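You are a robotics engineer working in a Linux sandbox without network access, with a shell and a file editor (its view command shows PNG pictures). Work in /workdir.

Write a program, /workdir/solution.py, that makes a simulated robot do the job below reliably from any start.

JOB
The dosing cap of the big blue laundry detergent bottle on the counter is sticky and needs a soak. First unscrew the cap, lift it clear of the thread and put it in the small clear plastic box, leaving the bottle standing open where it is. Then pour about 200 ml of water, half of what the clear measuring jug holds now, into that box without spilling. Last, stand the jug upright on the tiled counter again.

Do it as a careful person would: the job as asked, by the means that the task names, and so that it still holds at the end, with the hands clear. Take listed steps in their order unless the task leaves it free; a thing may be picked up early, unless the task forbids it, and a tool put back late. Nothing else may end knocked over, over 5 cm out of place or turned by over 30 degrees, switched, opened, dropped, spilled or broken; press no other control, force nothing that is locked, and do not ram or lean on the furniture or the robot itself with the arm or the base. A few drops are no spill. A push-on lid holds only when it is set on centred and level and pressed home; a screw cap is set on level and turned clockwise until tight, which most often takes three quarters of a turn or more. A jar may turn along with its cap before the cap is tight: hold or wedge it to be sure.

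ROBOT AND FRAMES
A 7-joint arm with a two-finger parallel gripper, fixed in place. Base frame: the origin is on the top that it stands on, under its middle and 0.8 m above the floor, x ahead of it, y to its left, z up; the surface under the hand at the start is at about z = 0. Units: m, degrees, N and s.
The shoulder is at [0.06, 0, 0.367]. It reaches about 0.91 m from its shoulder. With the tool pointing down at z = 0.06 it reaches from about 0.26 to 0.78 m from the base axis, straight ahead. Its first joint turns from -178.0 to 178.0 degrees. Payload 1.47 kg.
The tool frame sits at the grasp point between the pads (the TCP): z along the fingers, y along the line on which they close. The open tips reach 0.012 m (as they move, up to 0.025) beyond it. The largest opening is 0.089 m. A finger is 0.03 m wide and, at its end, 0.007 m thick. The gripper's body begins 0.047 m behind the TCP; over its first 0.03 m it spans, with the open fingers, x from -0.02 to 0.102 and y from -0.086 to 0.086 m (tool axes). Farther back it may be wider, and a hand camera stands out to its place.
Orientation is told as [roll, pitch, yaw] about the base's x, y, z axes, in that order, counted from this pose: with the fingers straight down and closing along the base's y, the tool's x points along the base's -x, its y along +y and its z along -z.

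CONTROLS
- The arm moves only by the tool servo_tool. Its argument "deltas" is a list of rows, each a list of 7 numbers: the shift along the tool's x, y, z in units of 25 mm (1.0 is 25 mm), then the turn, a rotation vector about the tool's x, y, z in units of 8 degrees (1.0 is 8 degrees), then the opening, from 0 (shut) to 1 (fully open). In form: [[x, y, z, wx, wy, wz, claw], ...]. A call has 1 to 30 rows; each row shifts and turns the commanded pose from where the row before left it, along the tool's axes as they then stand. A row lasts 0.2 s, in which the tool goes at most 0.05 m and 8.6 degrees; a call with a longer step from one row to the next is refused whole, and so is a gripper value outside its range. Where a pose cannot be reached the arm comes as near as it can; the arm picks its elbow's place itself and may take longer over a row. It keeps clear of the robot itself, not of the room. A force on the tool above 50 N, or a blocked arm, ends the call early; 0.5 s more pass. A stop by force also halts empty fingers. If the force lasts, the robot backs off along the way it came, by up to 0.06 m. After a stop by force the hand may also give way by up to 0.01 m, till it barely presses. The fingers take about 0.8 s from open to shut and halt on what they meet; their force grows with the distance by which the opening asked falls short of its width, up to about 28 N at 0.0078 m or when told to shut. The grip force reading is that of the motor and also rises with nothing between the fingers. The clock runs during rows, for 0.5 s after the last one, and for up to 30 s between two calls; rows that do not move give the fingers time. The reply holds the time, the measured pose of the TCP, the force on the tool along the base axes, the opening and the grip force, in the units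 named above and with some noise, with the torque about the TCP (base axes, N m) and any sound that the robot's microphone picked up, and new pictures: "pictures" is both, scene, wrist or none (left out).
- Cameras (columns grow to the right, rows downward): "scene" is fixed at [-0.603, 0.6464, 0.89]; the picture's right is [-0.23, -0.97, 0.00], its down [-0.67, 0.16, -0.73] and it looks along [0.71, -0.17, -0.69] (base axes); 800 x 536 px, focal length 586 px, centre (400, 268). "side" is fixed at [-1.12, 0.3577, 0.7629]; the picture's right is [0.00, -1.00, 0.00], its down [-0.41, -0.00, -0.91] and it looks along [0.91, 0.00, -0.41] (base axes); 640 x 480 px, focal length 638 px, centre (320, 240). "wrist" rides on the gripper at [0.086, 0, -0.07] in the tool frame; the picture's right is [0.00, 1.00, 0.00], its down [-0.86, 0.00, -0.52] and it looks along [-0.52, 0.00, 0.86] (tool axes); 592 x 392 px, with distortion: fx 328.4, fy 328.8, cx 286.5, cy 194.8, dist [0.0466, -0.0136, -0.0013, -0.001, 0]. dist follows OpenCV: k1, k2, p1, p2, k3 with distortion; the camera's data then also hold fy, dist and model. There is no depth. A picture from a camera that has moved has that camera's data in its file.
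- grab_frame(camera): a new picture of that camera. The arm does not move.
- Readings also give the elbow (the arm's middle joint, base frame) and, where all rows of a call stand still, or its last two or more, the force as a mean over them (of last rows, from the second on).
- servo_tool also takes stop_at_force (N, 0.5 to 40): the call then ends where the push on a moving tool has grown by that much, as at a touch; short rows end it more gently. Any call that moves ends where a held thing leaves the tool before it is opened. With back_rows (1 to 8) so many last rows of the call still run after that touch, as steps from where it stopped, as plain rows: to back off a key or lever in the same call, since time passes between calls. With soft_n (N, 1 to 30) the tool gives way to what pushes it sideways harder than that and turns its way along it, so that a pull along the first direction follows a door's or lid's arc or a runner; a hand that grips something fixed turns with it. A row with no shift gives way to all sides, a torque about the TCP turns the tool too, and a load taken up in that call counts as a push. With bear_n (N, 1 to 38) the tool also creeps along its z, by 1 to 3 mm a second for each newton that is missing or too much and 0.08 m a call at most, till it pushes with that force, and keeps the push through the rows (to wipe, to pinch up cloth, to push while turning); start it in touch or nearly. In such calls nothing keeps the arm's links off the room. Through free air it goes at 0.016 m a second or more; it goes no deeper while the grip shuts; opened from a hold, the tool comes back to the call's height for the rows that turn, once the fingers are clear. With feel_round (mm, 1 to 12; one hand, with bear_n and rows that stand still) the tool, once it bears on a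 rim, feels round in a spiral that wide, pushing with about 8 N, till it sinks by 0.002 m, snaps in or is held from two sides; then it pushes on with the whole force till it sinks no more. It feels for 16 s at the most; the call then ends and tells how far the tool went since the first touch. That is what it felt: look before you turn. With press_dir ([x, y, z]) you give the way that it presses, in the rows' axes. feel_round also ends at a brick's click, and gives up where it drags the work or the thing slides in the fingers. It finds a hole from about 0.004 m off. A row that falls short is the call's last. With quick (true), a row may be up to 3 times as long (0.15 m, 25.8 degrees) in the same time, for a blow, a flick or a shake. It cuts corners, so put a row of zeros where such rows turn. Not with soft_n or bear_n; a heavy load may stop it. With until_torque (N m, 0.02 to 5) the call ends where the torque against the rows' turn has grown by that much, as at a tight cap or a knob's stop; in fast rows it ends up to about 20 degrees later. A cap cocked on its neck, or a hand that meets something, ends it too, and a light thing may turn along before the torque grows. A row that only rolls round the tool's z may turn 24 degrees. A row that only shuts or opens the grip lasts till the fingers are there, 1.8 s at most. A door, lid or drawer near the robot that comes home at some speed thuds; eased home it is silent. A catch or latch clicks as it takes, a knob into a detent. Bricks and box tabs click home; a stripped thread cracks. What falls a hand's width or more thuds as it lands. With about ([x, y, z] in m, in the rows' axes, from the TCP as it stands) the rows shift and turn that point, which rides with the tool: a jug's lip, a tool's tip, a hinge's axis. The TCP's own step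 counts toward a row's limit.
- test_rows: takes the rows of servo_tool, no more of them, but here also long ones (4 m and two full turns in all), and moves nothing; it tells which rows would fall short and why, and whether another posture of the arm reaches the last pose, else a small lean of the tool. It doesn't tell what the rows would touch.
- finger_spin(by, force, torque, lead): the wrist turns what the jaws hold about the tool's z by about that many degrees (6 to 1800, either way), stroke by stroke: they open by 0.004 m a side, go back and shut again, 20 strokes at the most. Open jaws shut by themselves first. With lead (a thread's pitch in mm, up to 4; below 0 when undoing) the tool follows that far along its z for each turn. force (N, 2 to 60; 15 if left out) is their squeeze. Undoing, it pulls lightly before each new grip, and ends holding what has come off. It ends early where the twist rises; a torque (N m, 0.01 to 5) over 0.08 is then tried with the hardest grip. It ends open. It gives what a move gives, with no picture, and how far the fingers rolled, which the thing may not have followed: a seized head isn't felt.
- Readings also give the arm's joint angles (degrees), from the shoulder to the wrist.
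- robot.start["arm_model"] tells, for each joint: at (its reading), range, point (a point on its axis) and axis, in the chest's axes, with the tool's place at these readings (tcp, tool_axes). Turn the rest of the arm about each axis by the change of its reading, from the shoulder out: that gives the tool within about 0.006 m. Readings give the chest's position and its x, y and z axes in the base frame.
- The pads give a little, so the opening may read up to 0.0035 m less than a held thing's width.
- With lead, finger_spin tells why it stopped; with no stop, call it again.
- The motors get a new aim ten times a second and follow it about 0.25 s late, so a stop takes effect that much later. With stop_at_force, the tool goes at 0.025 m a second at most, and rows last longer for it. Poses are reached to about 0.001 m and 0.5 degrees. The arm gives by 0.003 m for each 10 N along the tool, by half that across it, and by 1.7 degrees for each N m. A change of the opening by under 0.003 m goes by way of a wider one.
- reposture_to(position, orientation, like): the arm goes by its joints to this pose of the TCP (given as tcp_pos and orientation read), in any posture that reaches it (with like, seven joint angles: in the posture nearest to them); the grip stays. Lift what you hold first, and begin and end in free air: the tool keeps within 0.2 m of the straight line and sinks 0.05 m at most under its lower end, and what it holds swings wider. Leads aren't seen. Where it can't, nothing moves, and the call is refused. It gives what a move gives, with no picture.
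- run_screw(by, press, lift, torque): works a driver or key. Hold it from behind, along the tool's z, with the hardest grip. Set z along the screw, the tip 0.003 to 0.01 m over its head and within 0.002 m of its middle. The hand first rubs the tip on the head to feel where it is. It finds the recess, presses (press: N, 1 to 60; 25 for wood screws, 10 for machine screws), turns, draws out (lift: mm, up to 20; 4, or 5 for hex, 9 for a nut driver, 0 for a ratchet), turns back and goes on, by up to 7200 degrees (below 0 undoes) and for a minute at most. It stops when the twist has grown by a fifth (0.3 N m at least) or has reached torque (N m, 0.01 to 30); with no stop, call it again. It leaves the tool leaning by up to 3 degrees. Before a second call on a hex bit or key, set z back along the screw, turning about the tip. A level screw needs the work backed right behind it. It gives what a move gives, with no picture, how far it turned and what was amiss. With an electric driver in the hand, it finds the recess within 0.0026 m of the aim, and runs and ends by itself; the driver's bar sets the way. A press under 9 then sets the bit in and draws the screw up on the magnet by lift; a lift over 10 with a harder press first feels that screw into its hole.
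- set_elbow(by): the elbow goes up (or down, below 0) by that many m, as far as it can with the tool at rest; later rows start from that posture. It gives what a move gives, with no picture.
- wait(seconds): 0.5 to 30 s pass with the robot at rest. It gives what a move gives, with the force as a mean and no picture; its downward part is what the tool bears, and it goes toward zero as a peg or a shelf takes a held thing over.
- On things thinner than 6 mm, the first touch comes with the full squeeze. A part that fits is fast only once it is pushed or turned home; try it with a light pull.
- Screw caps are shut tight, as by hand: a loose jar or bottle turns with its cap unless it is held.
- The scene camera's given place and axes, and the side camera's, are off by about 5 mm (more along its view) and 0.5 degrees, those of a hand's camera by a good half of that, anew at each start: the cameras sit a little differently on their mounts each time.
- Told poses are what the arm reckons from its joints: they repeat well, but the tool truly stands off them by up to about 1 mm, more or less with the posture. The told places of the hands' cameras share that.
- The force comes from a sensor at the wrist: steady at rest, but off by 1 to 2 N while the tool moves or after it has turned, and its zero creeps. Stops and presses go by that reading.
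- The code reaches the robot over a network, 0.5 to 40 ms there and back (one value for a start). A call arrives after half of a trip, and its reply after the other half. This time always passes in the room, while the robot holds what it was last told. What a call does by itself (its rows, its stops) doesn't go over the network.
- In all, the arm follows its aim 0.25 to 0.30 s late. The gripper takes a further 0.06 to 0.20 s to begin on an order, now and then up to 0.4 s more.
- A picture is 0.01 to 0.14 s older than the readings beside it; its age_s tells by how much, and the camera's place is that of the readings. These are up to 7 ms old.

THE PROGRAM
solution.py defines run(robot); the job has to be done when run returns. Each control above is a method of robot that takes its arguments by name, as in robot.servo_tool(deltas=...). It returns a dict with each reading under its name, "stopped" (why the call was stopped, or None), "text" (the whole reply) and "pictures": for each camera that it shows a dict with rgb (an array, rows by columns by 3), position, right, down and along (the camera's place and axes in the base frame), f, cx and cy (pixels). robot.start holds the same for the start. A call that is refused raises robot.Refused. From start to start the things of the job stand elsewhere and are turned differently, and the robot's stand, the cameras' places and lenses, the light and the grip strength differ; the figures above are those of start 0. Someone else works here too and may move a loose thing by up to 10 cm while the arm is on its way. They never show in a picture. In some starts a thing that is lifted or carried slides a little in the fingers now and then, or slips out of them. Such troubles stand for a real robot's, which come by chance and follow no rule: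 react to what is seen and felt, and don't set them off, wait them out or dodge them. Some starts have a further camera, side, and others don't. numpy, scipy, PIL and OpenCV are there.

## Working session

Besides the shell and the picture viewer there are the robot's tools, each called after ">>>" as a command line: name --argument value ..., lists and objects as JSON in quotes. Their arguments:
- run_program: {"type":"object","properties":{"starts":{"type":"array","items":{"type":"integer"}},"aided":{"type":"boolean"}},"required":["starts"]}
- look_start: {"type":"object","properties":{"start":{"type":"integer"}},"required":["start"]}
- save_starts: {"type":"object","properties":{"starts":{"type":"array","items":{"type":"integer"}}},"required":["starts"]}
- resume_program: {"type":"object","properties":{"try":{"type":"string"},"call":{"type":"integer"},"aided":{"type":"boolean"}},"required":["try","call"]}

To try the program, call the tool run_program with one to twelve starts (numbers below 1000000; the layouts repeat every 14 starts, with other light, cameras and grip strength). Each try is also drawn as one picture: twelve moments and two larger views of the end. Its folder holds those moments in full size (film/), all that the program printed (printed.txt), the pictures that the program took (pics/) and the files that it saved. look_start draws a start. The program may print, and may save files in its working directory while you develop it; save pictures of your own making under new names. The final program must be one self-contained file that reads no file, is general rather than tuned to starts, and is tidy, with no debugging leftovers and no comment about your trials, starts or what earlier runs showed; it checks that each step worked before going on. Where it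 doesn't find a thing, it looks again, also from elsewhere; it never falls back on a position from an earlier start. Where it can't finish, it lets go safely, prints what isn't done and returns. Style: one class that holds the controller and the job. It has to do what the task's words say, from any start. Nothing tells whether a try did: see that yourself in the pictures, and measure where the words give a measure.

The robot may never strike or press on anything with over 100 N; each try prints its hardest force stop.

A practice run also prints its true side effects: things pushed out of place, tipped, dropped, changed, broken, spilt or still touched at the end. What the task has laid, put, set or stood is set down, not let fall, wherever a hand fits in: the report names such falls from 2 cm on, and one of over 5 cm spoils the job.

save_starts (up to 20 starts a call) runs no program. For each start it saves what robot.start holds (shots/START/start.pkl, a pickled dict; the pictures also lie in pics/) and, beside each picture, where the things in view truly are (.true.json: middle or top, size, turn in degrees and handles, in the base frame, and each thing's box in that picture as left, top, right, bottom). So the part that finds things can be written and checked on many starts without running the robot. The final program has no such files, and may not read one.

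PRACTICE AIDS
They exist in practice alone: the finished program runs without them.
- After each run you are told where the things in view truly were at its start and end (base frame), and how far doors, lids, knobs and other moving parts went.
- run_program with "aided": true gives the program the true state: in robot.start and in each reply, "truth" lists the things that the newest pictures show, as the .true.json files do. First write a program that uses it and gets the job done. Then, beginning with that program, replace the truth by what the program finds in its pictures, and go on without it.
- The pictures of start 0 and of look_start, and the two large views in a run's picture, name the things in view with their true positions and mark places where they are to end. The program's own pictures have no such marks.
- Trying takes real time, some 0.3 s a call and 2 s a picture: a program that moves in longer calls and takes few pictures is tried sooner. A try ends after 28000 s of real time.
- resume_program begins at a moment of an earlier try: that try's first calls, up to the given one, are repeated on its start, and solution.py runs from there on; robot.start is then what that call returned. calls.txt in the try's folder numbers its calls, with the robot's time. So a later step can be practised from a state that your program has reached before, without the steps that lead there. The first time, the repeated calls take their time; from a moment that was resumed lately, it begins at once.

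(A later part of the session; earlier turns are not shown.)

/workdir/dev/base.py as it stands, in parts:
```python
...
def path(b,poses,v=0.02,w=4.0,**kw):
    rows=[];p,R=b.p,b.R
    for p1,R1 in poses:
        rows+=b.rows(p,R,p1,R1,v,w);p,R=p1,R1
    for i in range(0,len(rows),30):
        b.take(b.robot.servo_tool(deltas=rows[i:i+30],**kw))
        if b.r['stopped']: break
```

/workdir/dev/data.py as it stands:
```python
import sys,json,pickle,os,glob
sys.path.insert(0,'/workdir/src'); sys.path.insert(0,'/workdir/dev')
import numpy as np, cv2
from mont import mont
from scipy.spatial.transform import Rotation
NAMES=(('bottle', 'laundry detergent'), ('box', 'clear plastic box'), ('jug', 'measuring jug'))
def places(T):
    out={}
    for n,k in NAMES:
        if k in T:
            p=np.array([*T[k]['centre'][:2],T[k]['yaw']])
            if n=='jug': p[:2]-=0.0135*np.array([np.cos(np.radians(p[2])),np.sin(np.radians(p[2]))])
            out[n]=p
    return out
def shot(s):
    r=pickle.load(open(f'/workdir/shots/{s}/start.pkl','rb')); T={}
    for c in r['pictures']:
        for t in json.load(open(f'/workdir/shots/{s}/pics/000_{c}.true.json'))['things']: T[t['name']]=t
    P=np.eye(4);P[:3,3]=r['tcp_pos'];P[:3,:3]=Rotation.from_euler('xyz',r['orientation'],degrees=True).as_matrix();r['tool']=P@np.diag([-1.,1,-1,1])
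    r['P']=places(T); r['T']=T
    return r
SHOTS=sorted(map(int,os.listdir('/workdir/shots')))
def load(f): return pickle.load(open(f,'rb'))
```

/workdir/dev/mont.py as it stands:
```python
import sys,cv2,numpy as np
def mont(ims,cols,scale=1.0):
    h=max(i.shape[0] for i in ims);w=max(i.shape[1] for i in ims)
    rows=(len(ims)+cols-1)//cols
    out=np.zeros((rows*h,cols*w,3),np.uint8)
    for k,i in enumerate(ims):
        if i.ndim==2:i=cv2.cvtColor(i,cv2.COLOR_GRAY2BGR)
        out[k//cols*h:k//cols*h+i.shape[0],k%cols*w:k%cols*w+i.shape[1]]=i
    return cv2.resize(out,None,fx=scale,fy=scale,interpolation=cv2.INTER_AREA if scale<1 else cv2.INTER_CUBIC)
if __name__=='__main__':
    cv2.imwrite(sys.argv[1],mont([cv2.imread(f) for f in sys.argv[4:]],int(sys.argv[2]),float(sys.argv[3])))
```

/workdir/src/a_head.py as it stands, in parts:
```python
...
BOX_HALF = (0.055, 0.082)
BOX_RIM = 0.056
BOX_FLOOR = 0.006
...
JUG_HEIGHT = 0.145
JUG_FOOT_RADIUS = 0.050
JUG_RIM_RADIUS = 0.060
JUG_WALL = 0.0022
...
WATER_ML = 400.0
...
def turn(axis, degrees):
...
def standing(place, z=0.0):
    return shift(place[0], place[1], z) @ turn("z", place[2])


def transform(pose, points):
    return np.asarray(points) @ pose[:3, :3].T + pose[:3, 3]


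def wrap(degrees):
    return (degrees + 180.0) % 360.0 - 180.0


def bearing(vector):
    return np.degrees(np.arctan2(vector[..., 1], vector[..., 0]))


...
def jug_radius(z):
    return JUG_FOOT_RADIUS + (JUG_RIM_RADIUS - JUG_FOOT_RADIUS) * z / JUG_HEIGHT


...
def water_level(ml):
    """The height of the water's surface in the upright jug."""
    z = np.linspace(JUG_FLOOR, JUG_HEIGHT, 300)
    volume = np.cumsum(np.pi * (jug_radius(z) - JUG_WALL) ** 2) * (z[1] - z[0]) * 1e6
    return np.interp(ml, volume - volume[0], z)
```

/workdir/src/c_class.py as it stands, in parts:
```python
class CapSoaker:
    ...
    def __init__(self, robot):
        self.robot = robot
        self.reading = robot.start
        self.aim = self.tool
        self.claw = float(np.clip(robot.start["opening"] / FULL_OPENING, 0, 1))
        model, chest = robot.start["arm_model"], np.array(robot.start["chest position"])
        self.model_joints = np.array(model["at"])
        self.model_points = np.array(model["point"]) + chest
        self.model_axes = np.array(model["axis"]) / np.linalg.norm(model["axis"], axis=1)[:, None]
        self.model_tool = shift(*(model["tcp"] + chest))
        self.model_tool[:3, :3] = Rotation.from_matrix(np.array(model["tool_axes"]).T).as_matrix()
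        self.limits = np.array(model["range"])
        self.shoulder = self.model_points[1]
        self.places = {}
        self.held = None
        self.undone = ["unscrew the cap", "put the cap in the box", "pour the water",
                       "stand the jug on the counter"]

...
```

View /tmp/m.png

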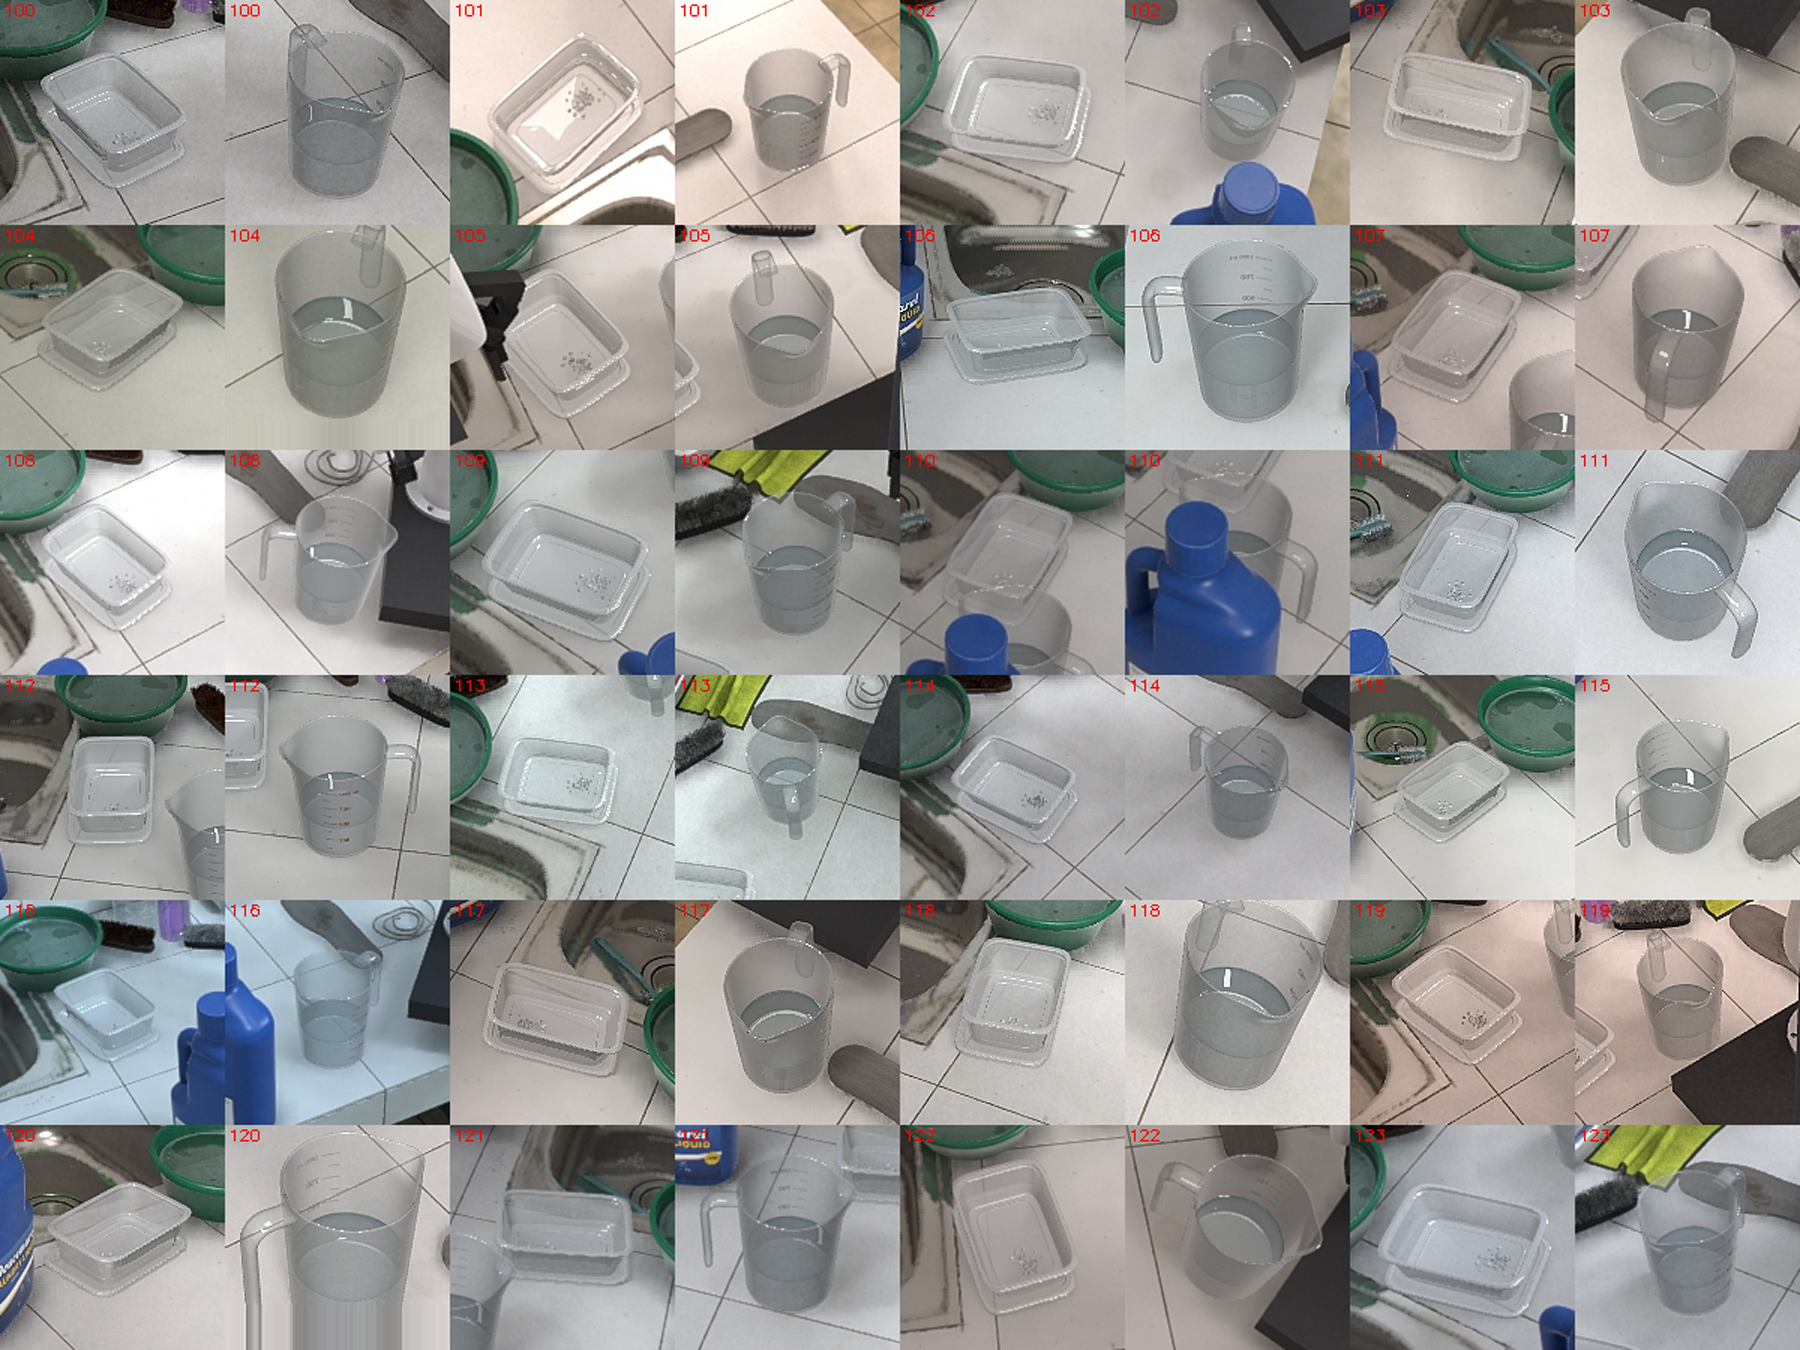

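View /tmp/f.png

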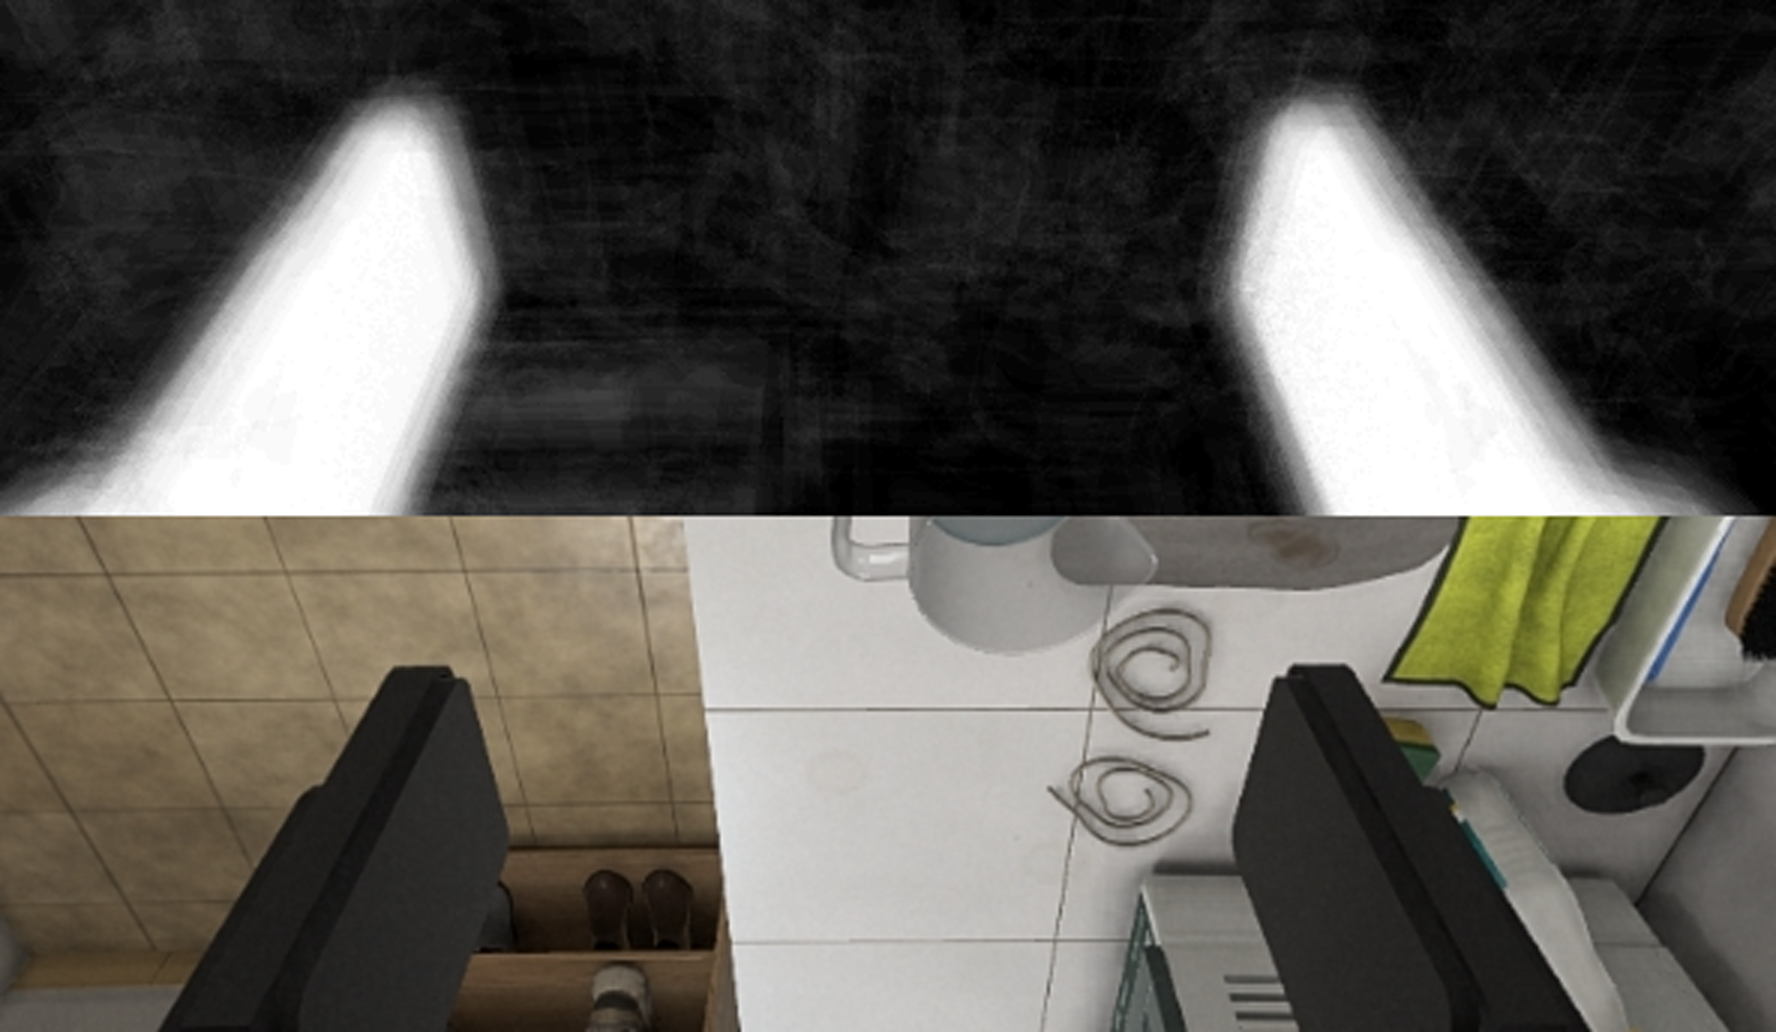

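```bash
cd /workdir && python - <<'E'
import sys; sys.path.insert(0,'dev')
from data import *
ims=[]
for s in (0,2,4,7):
    fs=sorted(glob.glob(f'runs/012_start{s}/*bottle.pkl')); bs=sorted(glob.glob(f'runs/012_start{s}/*box.pkl'))
    for f in (fs[0],fs[1],fs[-1],bs[1]): ims.append(load(f)['pic']['rgb'][:,:,::-1])
cv2.imwrite('/tmp/m.png',mont(ims,4,0.8))
E
```

```text
(no output)
```

View /tmp/m.png

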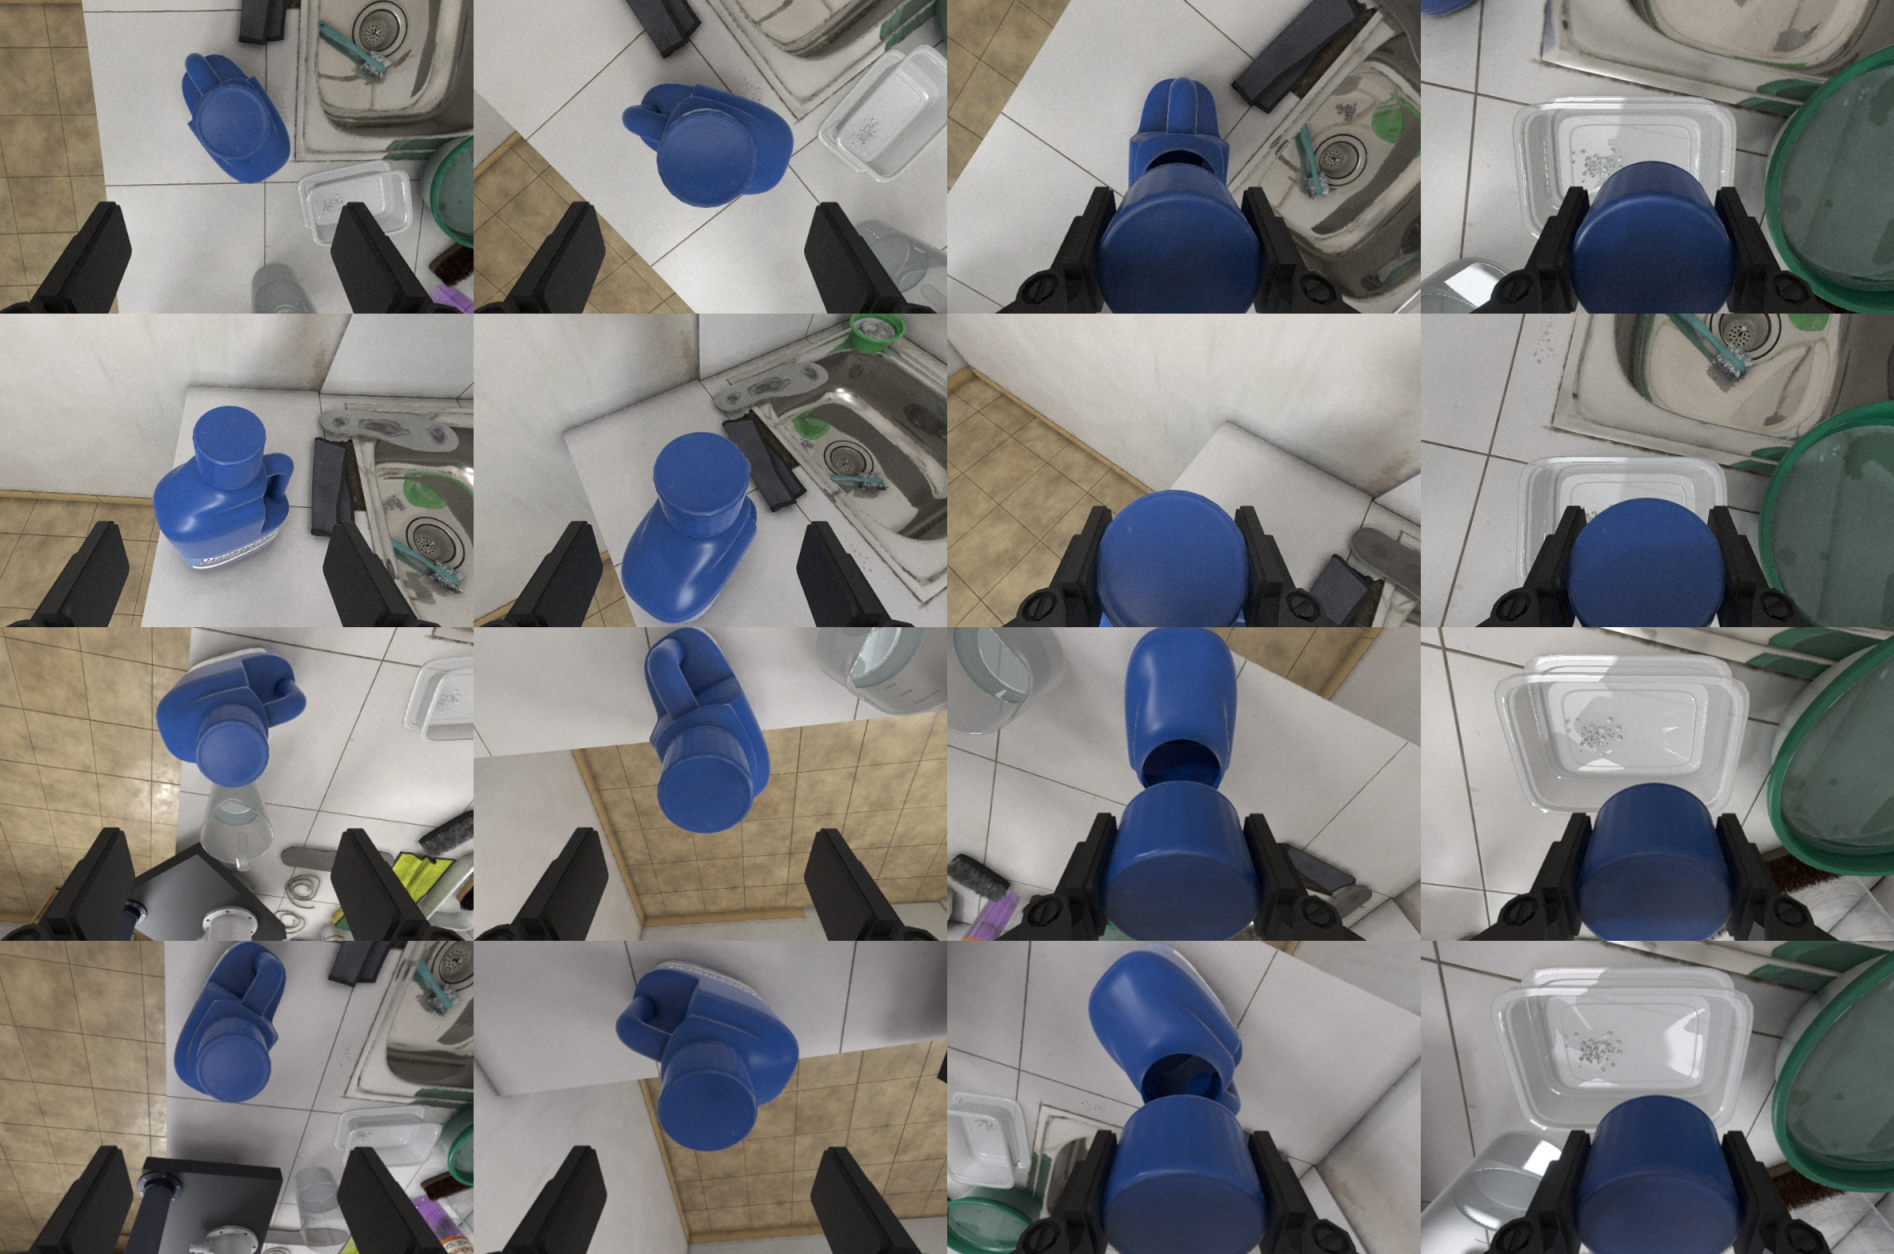

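```bash
cd /workdir && cat > src/b_vision.py <<'E'

def make_view(picture, mount=np.eye(4)):
    """A picture's camera with the maps that the searches use; mount corrects the camera's pose."""
    pose = np.eye(4)
    pose[:3] = np.transpose([picture[key] for key in ("right", "down", "along", "position")])
    lens = np.array([[picture["f"], 0, picture["cx"] - 0.5],
                     [0, picture.get("fy", picture["f"]), picture["cy"] - 0.5], [0, 0, 1]])
    rgb = cv2.GaussianBlur(np.float32(picture["rgb"]), (0, 0), 0.8) + 6
    light = np.log(rgb.mean(2))
    tint = cv2.GaussianBlur(np.log(rgb) - light[..., None], (0, 0), 1.0)
    plain = (light > np.median(light)) & (np.ptp(tint, axis=2) < np.median(np.ptp(tint, axis=2)))
    tint -= np.median(tint[plain], 0) if plain.any() else 0
    red, green, blue = tint.transpose(2, 0, 1)
    shade = light - np.percentile(light, 90)
    slope = np.dstack([cv2.Scharr(light, -1, 1, 0), cv2.Scharr(light, -1, 0, 1)]) / 32
    edges = slope / (cv2.dilate(np.linalg.norm(slope, axis=2), np.ones((5, 5))) + 0.008)[..., None]
    pale = cv2.dilate(np.uint8((np.ptp(tint, axis=2) < 0.25) & (shade > -1.0)), np.ones((3, 3)))
    return {"pose": pose @ mount, "lens": lens, "dist": np.array(picture.get("dist", [0.0] * 5)),
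            "edges": edges, "pale edges": edges * pale[..., None], "shade": shade,
            "blue": (blue - red > 0.45) & (blue - green > 0.25) & (green - red > 0.08),
            "green": (green - red > 0.3) & (green - blue > 0.1)}


def project(view, points):
    """Pixel columns and rows of points; those out of sight land off the picture."""
    local = transform(np.linalg.inv(view["pose"]), points)
    depth = np.maximum(local[..., 2], 1e-4)
    x, y = np.clip(local[..., 0] / depth, -1.4, 1.4), np.clip(local[..., 1] / depth, -1.4, 1.4)
    k1, k2, p1, p2, k3 = view["dist"]
    r2 = x * x + y * y
    gain = 1 + r2 * (k1 + r2 * (k2 + r2 * k3)) + 2 * (p1 * y + p2 * x)
    (fx, _, cx), (_, fy, cy), _ = view["lens"]
    return np.stack([fx * (x * gain + p2 * r2) + cx, fy * (y * gain + p1 * r2) + cy], -1)


def unproject(view, pixels, z):
    """Where the rays of some pixels meet the level z; far off if they don't."""
    flat = cv2.undistortPoints(np.float64(pixels).reshape(-1, 1, 2), view["lens"], view["dist"])
    rays = np.c_[flat[:, 0], np.ones(len(flat))] @ view["pose"][:3, :3].T
    eye = view["pose"][:3, 3]
    return eye[:2] + rays[:, :2] * (z - eye[2]) / np.minimum(rays[:, 2:], -1e-3)


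def sample(image, pixels):
    values = cv2.remap(image, np.float32(pixels).reshape(-1, pixels.shape[-2], 2), None,
                       cv2.INTER_LINEAR)
    return values.reshape(pixels.shape[:-1] + image.shape[2:])


def dashes(*lines, spacing=0.006):
    """An outline: short dashes, each a pair of points, along some polylines."""
    found = []
    for line in map(np.array, lines):
        marks = np.r_[0, np.cumsum(np.linalg.norm(np.diff(line, axis=0), axis=1))]
        steps = np.linspace(0, marks[-1], max(round(marks[-1] / spacing), 1) + 1)
        points = np.transpose([np.interp(steps, marks, column) for column in line.T])
        found.append(np.stack([points[:-1], points[1:]], 1))
    return np.vstack(found)


def loop(half_x, half_y, corner, z):
    """A level rectangle with round corners, as a closed polyline."""
    angles = np.radians(np.r_[2.5:360:5, 2.5])
    rays = np.c_[np.cos(angles), np.sin(angles)]
    return np.c_[np.sign(rays) * (half_x - corner, half_y - corner) + corner * rays, [z] * len(rays)]


def circle(radius, z):
    return loop(radius, radius, radius, z)


def jug_rim():
    rim = circle(JUG_RIM_RADIUS, JUG_HEIGHT)
    spout = np.maximum(1 - np.abs(wrap(bearing(rim) - 180)) / 32, 0) ** 1.7
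    rim[:, :2] *= 1 + 0.24 * spout[:, None]
    return rim


def jug_handle():
    """The edges of the handle, on its outer and inner face."""
    faces = ([(0.062, 0.139), (0.085, 0.139), (0.096, 0.134), (0.100, 0.122), (0.097, 0.03)],
             [(0.062, 0.129), (0.085, 0.129), (0.090, 0.122), (0.087, 0.03)])
    return [[(x, y, z) for x, z in face] for face in faces for y in (-0.011, 0.011)]


def flanks(view, pose, low, high):
    """The two lines that bound a round thing between two (radius, z) as a camera sees it."""
    eye = transform(np.linalg.inv(pose), view["pose"][:3, 3])
    radius = low[0] + (high[0] - low[0]) * (eye[2] - low[1]) / (high[1] - low[1])
    if np.hypot(*eye[:2]) < 1.3 * radius:
        return []
    spread = np.degrees(np.arccos(radius / np.hypot(*eye[:2])))
    return [transform(turn("z", bearing(eye) + side), [(r, 0, z) for r, z in (low, high)])
            for side in (-spread, spread)]


def edge_match(view, outline, poses, layer="pale edges"):
    """For each pose and each dash of an outline, how well it lies on an edge (0 to 1)."""
    points = outline.reshape(-1, 3) @ poses[:, :3, :3].transpose(0, 2, 1) + poses[:, None, :3, 3]
    ends = project(view, points).reshape(len(poses), -1, 2, 2)
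    along = ends[:, :, 1] - ends[:, :, 0]
    along /= np.linalg.norm(along, axis=-1, keepdims=True) + 1e-9
    edge = sample(view[layer], ends.mean(2))
    across = edge[..., 0] * along[..., 1] - edge[..., 1] * along[..., 0]
    return np.maximum(np.abs(across) - 2 * np.abs((edge * along).sum(-1)), 0)


def climb(score, start, steps, spans, rounds=4):
    """The best values near a start and their score, by ever finer grids."""
    best, steps = np.array(start, float), np.array(steps, float)
    for _ in range(rounds):
        grid = best + steps * list(itertools.product(*[sorted(range(-n, n + 1), key=abs)
                                                       for n in spans]))
        scores = np.concatenate([score(grid[k:k + 500]) for k in range(0, len(grid), 500)])
        best, steps, spans = grid[np.argmax(scores)], steps / 2, np.minimum(spans, 2)
    return best, scores.max()


def standing_poses(places):
    return np.array([standing(place) for place in places])


def search(view, outline, yaws, centre, reach, count=4):
    """Likely places of a clear thing within reach of a centre, from its level outlines."""
    cell, ways, rim = 0.004, 12, 30
    size = 2 * int(reach / cell) + 1
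    corner = np.array(centre[:2]) - cell * (size // 2)
    strength = np.linalg.norm(view["pale edges"], axis=2)
    rows, columns = np.nonzero(strength > 0.35)
    if not len(rows):
        return []
    pixels, strength = np.c_[columns, rows], strength[rows, columns]
    onward = pixels + view["pale edges"][rows, columns, ::-1] * (1, -1)
    votes = {}
    for z in np.unique(outline[:, 0, 2]):
        spots = unproject(view, pixels, z)
        way = np.round(bearing(unproject(view, onward, z) - spots) / 180 * ways).astype(int) % ways
        cells = np.round((spots - corner) / cell + rim).astype(int)
        inside = ((cells >= 0) & (cells < size + 2 * rim)).all(1)
        maps = np.zeros((ways, size + 2 * rim, size + 2 * rim), np.float32)
        np.maximum.at(maps, (way[inside], *cells[inside].T), strength[inside])
        maps = np.maximum(maps, 0.6 * np.maximum(np.roll(maps, 1, 0), np.roll(maps, -1, 0)))
        votes[z] = [np.maximum(m, 0.7 * cv2.dilate(m, None)) for m in maps]
        votes[z] = [m - 0.7 * cv2.blur(m, (9, 9)) for m in votes[z]]
    scores = np.zeros((len(yaws), size, size), np.float32)
    for score, yaw in zip(scores, yaws):
        for (a, b), z in zip(transform(turn("z", yaw), outline), outline[:, 0, 2]):
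            i, j = np.round((a + b)[:2] / 2 / cell + rim).astype(int)
            score += votes[z][round(bearing(b - a) / 180 * ways) % ways][i:i + size, j:j + size]
    best, places = scores.max(0), []
    for _ in range(count):
        i, j = np.unravel_index(np.argmax(best), best.shape)
        places.append(np.array([*(corner + cell * np.array([i, j])), yaws[scores[:, i, j].argmax()]]))
        best[max(i - 3, 0):i + 4, max(j - 3, 0):j + 4] = -np.inf
    return places


def find_box(view, centre, reach, count=4):
    """Places of the clear box with how well each fits."""
    outline = dashes(loop(*BOX_HALF, 0.022, BOX_RIM), loop(0.049, 0.076, 0.016, BOX_RIM),
                     loop(0.044, 0.068, 0.014, BOX_FLOOR))

    def fit(places):
        return edge_match(view, outline, standing_poses(places)).mean(1)

    return [climb(fit, place, (0.001, 0.001, 1.2), (4, 4, 3), 3)
            for place in search(view, outline[::2], np.arange(0, 180, 6), centre, reach, count)]


def find_jug(view, centre, reach, count=4, ml=WATER_ML):
    """Places of the upright jug with how well each fits."""
    level = water_level(ml)
    rounds = [circle(JUG_FOOT_RADIUS, 0.002), circle(jug_radius(level) - JUG_WALL, level)]
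    body = dashes(circle(JUG_RIM_RADIUS, JUG_HEIGHT), *rounds)

    def fit(outline):
        return lambda places: edge_match(view, outline, standing_poses(places)).mean(1)

    found = []
    for place in search(view, body, [0], centre, reach, count):
        sides = flanks(view, standing(place), (JUG_FOOT_RADIUS, 0), (JUG_RIM_RADIUS, JUG_HEIGHT))
        outline = np.vstack([body, dashes(*sides)]) if sides else body
        place, score = climb(fit(outline), place, (0.001, 0.001, 0), (6, 6, 0), 3)
        turned = dashes(jug_rim(), *jug_handle(), spacing=0.004)
        found.append((climb(fit(turned), place, (0, 0, 1), (0, 0, 180), 1)[0], score))
    return found
E
cat > dev/t_coarse.py <<'E'
from data import *
import time
exec(open('/workdir/src/a_head.py').read()+open('/workdir/src/b_vision.py').read())
from multiprocessing import Pool
def one(s):
    r=shot(s); out=f'{s:3d}'
    for cam in sys.argv[1].split(','):
        v=make_view(r['pictures'][cam])
        for n,f in (('box',find_box),('jug',find_jug)):
            t=time.time(); c=f(v,(0.06,0),0.95,6); P=r['P'][n]
            good=[x for x in c if np.hypot(*(x[0]-P)[:2])<0.05]; bad=[x[1] for x in c if np.hypot(*(x[0]-P)[:2])>=0.05]
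            g=max(good,key=lambda x:x[1]) if good else None
            dy=0 if g is None else wrap(g[0][2]-P[2]) if n=='jug' else wrap(2*(g[0][2]-P[2]))/2
            out+=f" | {n} "+(f"{g[1]:.2f} {1000*np.hypot(*(g[0]-P)[:2]):2.0f} {dy:4.0f}" if g else "-----------")+f" {max(bad+[0]):.2f}"+('!' if not g or g[1]<max(bad+[0]) else ' ')
    return out+f' {time.time()-t:.1f}'
if __name__=='__main__':
    cv2.setNumThreads(1)
    with Pool(2) as p: R=p.map(one,SHOTS)
    for a,b in zip(R[::2],R[1::2]): print(a,'  ',b)
E
cd dev && time OMP_NUM_THREADS=1 python t_coarse.py scene
```

```text
  0 | box 0.30 15    0 0.23  | jug 0.34 13   -2 0.21  0.6      1 | box 0.38  8    0 0.28  | jug 0.28  6    0 0.19  0.8
  2 | box 0.40 10   -0 0.29  | jug 0.34  9   -3 0.21  0.7      3 | box 0.26  4   -0 0.24  | jug 0.34  5    0 0.17  0.6
  4 | box 0.34 12    0 0.25  | jug 0.28 10    2 0.19  0.6      5 | box 0.24 12   -1 0.26! | jug 0.38 10   -1 0.18  0.5
  6 | box 0.38  6   -0 0.21  | jug 0.41  2    1 0.25  0.6      7 | box 0.40  4    0 0.24  | jug 0.36  6   13 0.17  0.5
  8 | box 0.27 11   -0 0.27  | jug 0.40  9   -1 0.22  0.6      9 | box 0.30 10   -1 0.28  | jug 0.41  7    1 0.20  0.6
 10 | box 0.34  4    0 0.25  | jug 0.24  4   -1 0.15  0.6     11 | box 0.39  4    0 0.31  | jug 0.35  5    0 0.21  0.6
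 12 | box 0.29 12    0 0.24  | jug 0.28  9   -1 0.22  0.6     13 | box 0.24  4    0 0.28! | jug 0.40  1    0 0.20  0.6
 14 | box 0.40  9    0 0.25  | jug 0.30  7    0 0.21  0.6     15 | box 0.39 14    0 0.21  | jug 0.31  9    1 0.22  0.6
 16 | box 0.29  6    0 0.31! | jug 0.37  6    0 0.22  0.6     17 | box 0.40  4    0 0.28  | jug 0.42  2    2 0.23  0.6
 18 | box 0.38  8   -0 0.25  | jug 0.19  8   -2 0.20! 0.6     19 | box ----------- 0.30! | jug 0.37  9    0 0.19  0.6
100 | box 0.36  6   -0 0.21  | jug 0.35 10   -1 0.20  0.6    101 | box 0.40  8   -1 0.27  | jug 0.40  7    2 0.24  0.6
102 | box 0.40 13    0 0.28  | jug 0.26 16    2 0.22  0.6    103 | box 0.27 10    0 0.23  | jug 0.39  7   55 0.17  0.5
104 | box 0.21 18   -1 0.23! | jug 0.39 11    1 0.17  0.6    105 | box 0.29  7    0 0.27  | jug 0.40  6    0 0.20  0.6
106 | box ----------- 0.24! | jug 0.38 11    3 0.18  0.5    107 | box 0.28 10    1 0.27  | jug 0.41  7    1 0.21  0.6
108 | box 0.41  8    1 0.23  | jug 0.30  3    1 0.23  0.6    109 | box 0.40 11    0 0.25  | jug 0.31 14    0 0.20  0.7
110 | box 0.27 11    0 0.24  | jug ----------- 0.17! 0.7    111 | box 0.28  5   -1 0.24  | jug 0.40  6   -1 0.17  0.6
112 | box 0.33  1    0 0.25  | jug 0.33  5   -9 0.21  0.6    113 | box 0.38 13   -0 0.27  | jug 0.27 19    0 0.20  0.6
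114 | box 0.40  5   -0 0.26  | jug 0.34 10   -2 0.23  0.6    115 | box 0.29 15    1 0.22  | jug 0.39  8    1 0.19  0.7
116 | box 0.37  9    1 0.30  | jug 0.30  3   -5 0.21  0.5    117 | box 0.32 15    0 0.23  | jug 0.37 11    0 0.22  0.8
118 | box 0.31 25    1 0.20  | jug 0.37 16    0 0.15  0.8    119 | box 0.38 21    0 0.22  | jug 0.36 18    0 0.22  0.6
120 | box ----------- 0.22! | jug 0.29 12   -5 0.18  0.6    121 | box 0.28  7    2 0.21  | jug 0.33  5    1 0.21  0.5
122 | box 0.40  5    0 0.29  | jug 0.30  6    0 0.25  0.6    123 | box 0.38 18    0 0.23  | jug 0.31 17   -1 0.15  0.6
124 | box 0.29 14   -0 0.23  | jug 0.20 11   -2 0.17  0.5    125 | box 0.33 17   -0 0.29  | jug 0.43 12   -1 0.24  0.7
126 | box 0.40 11   -1 0.23  | jug 0.22 15   -2 0.22! 0.6    127 | box 0.33 10    0 0.21  | jug 0.33  7    3 0.22  0.6
128 | box 0.35 15    0 0.29  | jug 0.26  8    1 0.20  0.6    129 | box 0.26 18   -0 0.28! | jug 0.41 13    0 0.19  0.6
130 | box 0.41 13    0 0.25  | jug 0.34 11    1 0.20  0.6    131 | box 0.31  9    1 0.21  | jug 0.39  3    0 0.18  0.5
132 | box 0.27  6    0 0.20  | jug 0.42  1    0 0.16  0.5    133 | box 0.41  9    0 0.28  | jug 0.34  7   -3 0.23  0.5
134 | box 0.30 12    1 0.25  | jug 0.43  5    1 0.18  0.5    135 | box 0.31 16    0 0.28  | jug 0.39 10    0 0.19  0.5
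136 | box 0.36  9    1 0.25  | jug 0.31  9   -4 0.21  0.5    137 | box 0.36  3   -0 0.29  | jug 0.33  2    4 0.25  0.6
138 | box 0.25 20    1 0.24  | jug ----------- 0.17! 0.6    139 | box ----------- 0.29! | jug 0.43  9    0 0.18  0.5
real	1m0.260s
user	1m43.456s
sys	0m4.337s
```

```bash
cd /workdir/dev && cat > t_heat.py <<'E'
from data import *
exec(open('/workdir/src/a_head.py').read()+open('/workdir/src/b_vision.py').read())
ds=np.arange(-0.025,0.02,0.0005); zs=np.arange(0.065,-0.008,-0.0005)
H=np.zeros((4,len(zs),len(ds))); n=0
rs=np.arange(0.035,0.07,0.0005); jz=np.arange(0.155,-0.008,-0.0005); J=np.zeros((len(jz),len(rs))); nj=0
items=[(shot(s)['pictures']['scene'],shot(s)['P']) for s in SHOTS[::2]]+[(d['pic'],d['P']) for d in map(load,sorted(glob.glob('../runs/012*/0[12]_*.pkl')))]
for pic,P in items:
    v=make_view(pic)
    if 'box' in P:
        p,sc=max(find_box(v,P['box'],0.03,2),key=lambda x:x[1])
        if sc>0.26:
            n+=1
            for k,(ax,sg) in enumerate(((0,1),(0,-1),(1,1),(1,-1))):
                a=np.zeros((2,3)); a[:,ax]=sg*BOX_HALF[ax]; a[:,1-ax]=np.array([-1,1])*(BOX_HALF[1-ax]-0.03)
                poses=np.tile(np.eye(4),(len(zs),len(ds),1,1)); poses[...,ax,3]=sg*ds; poses[...,2,3]=zs[:,None]
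                H[k]+=edge_match(v,dashes(a),standing(p)@poses.reshape(-1,4,4)).mean(1).reshape(H[k].shape)
    if 'jug' in P:
        p,sc=max(find_jug(v,P['jug'],0.03,2),key=lambda x:x[1])
        if sc>0.28:
            nj+=1
            for i,r in enumerate(rs): J[:,i]+=edge_match(v,dashes(circle(r,0)),np.array([standing(p,z) for z in jz])).mean(1)
def show(M,xs,ys,f):
    im=cv2.applyColorMap(np.clip(M*500,0,255).astype(np.uint8),cv2.COLORMAP_TURBO); im=cv2.resize(im,None,fx=f,fy=f,interpolation=0)
    for i,x in enumerate(xs):
        if round(x*2000)%10==0: cv2.putText(im,str(round(x*1000)),(i*f-5,10),0,.35,(255,255,255)); im[12::4,i*f+f//2]=255
    for i,y in enumerate(ys):
        if round(y*2000)%10==0: cv2.putText(im,str(round(y*1000)),(0,i*f+5),0,.35,(255,255,255)); im[i*f+f//2,20::4]=255
    return im
a=mont([show(h/n,ds,zs,4) for h in H],2); b=show(J/nj,rs,jz,4)
out=np.zeros((max(len(a),len(b)),a.shape[1]+b.shape[1],3),np.uint8); out[:len(a),:a.shape[1]]=a; out[:len(b),a.shape[1]:]=b
cv2.imwrite('/tmp/m.png',out); print(n,nj)
E
time python t_heat.py
```

```text
39 34
real	0m58.072s
user	1m8.956s
sys	0m1.473s
```

View /tmp/m.png

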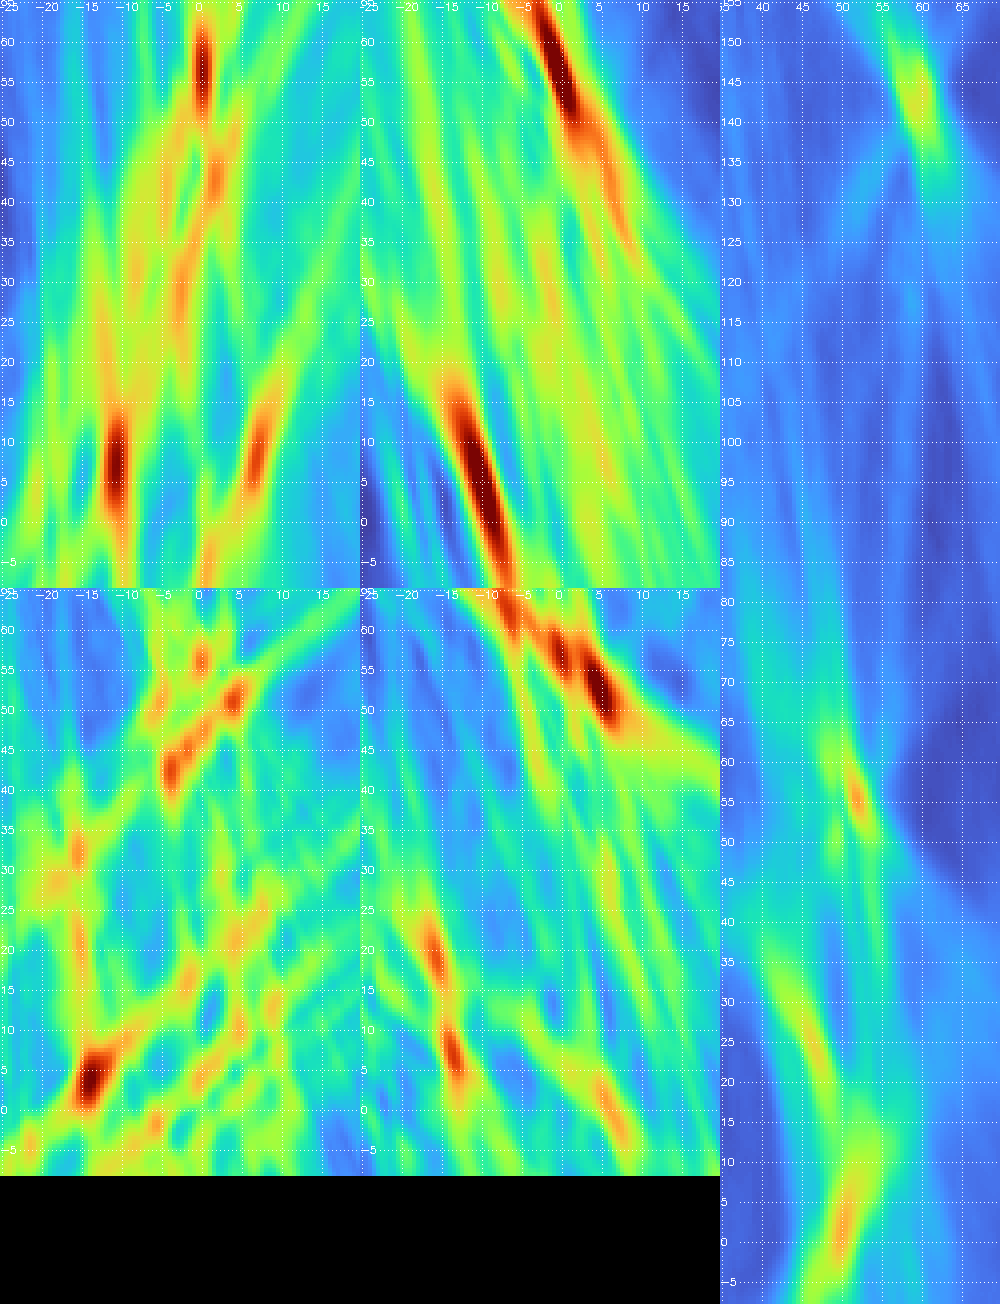

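```bash
cd /workdir/dev && cat > t_fp.py <<'E'
from data import *
exec(open('/workdir/src/a_head.py').read()+open('/workdir/src/b_vision.py').read())
ims=[]
for s in map(int,sys.argv[1:]):
    r=shot(s); pic=r['pictures']['scene']; v=make_view(pic); im=pic['rgb'][:,:,::-1].copy()
    for p,sc in find_box(v,(0.06,0),0.95,6):
        px=project(v,transform(standing(p),loop(*BOX_HALF,0.022,BOX_RIM))); cv2.polylines(im,[np.int32(px)],True,(0,0,255)); cv2.putText(im,f'{sc:.2f}',tuple(map(int,px.mean(0))),0,.45,(255,0,0))
    ims+= [im,np.uint8(255*np.linalg.norm(v['pale edges'],axis=2))]
cv2.imwrite('/tmp/m.png',mont(ims,2,1))
E
python t_fp.py 19 106
```

```text
(no output)
```

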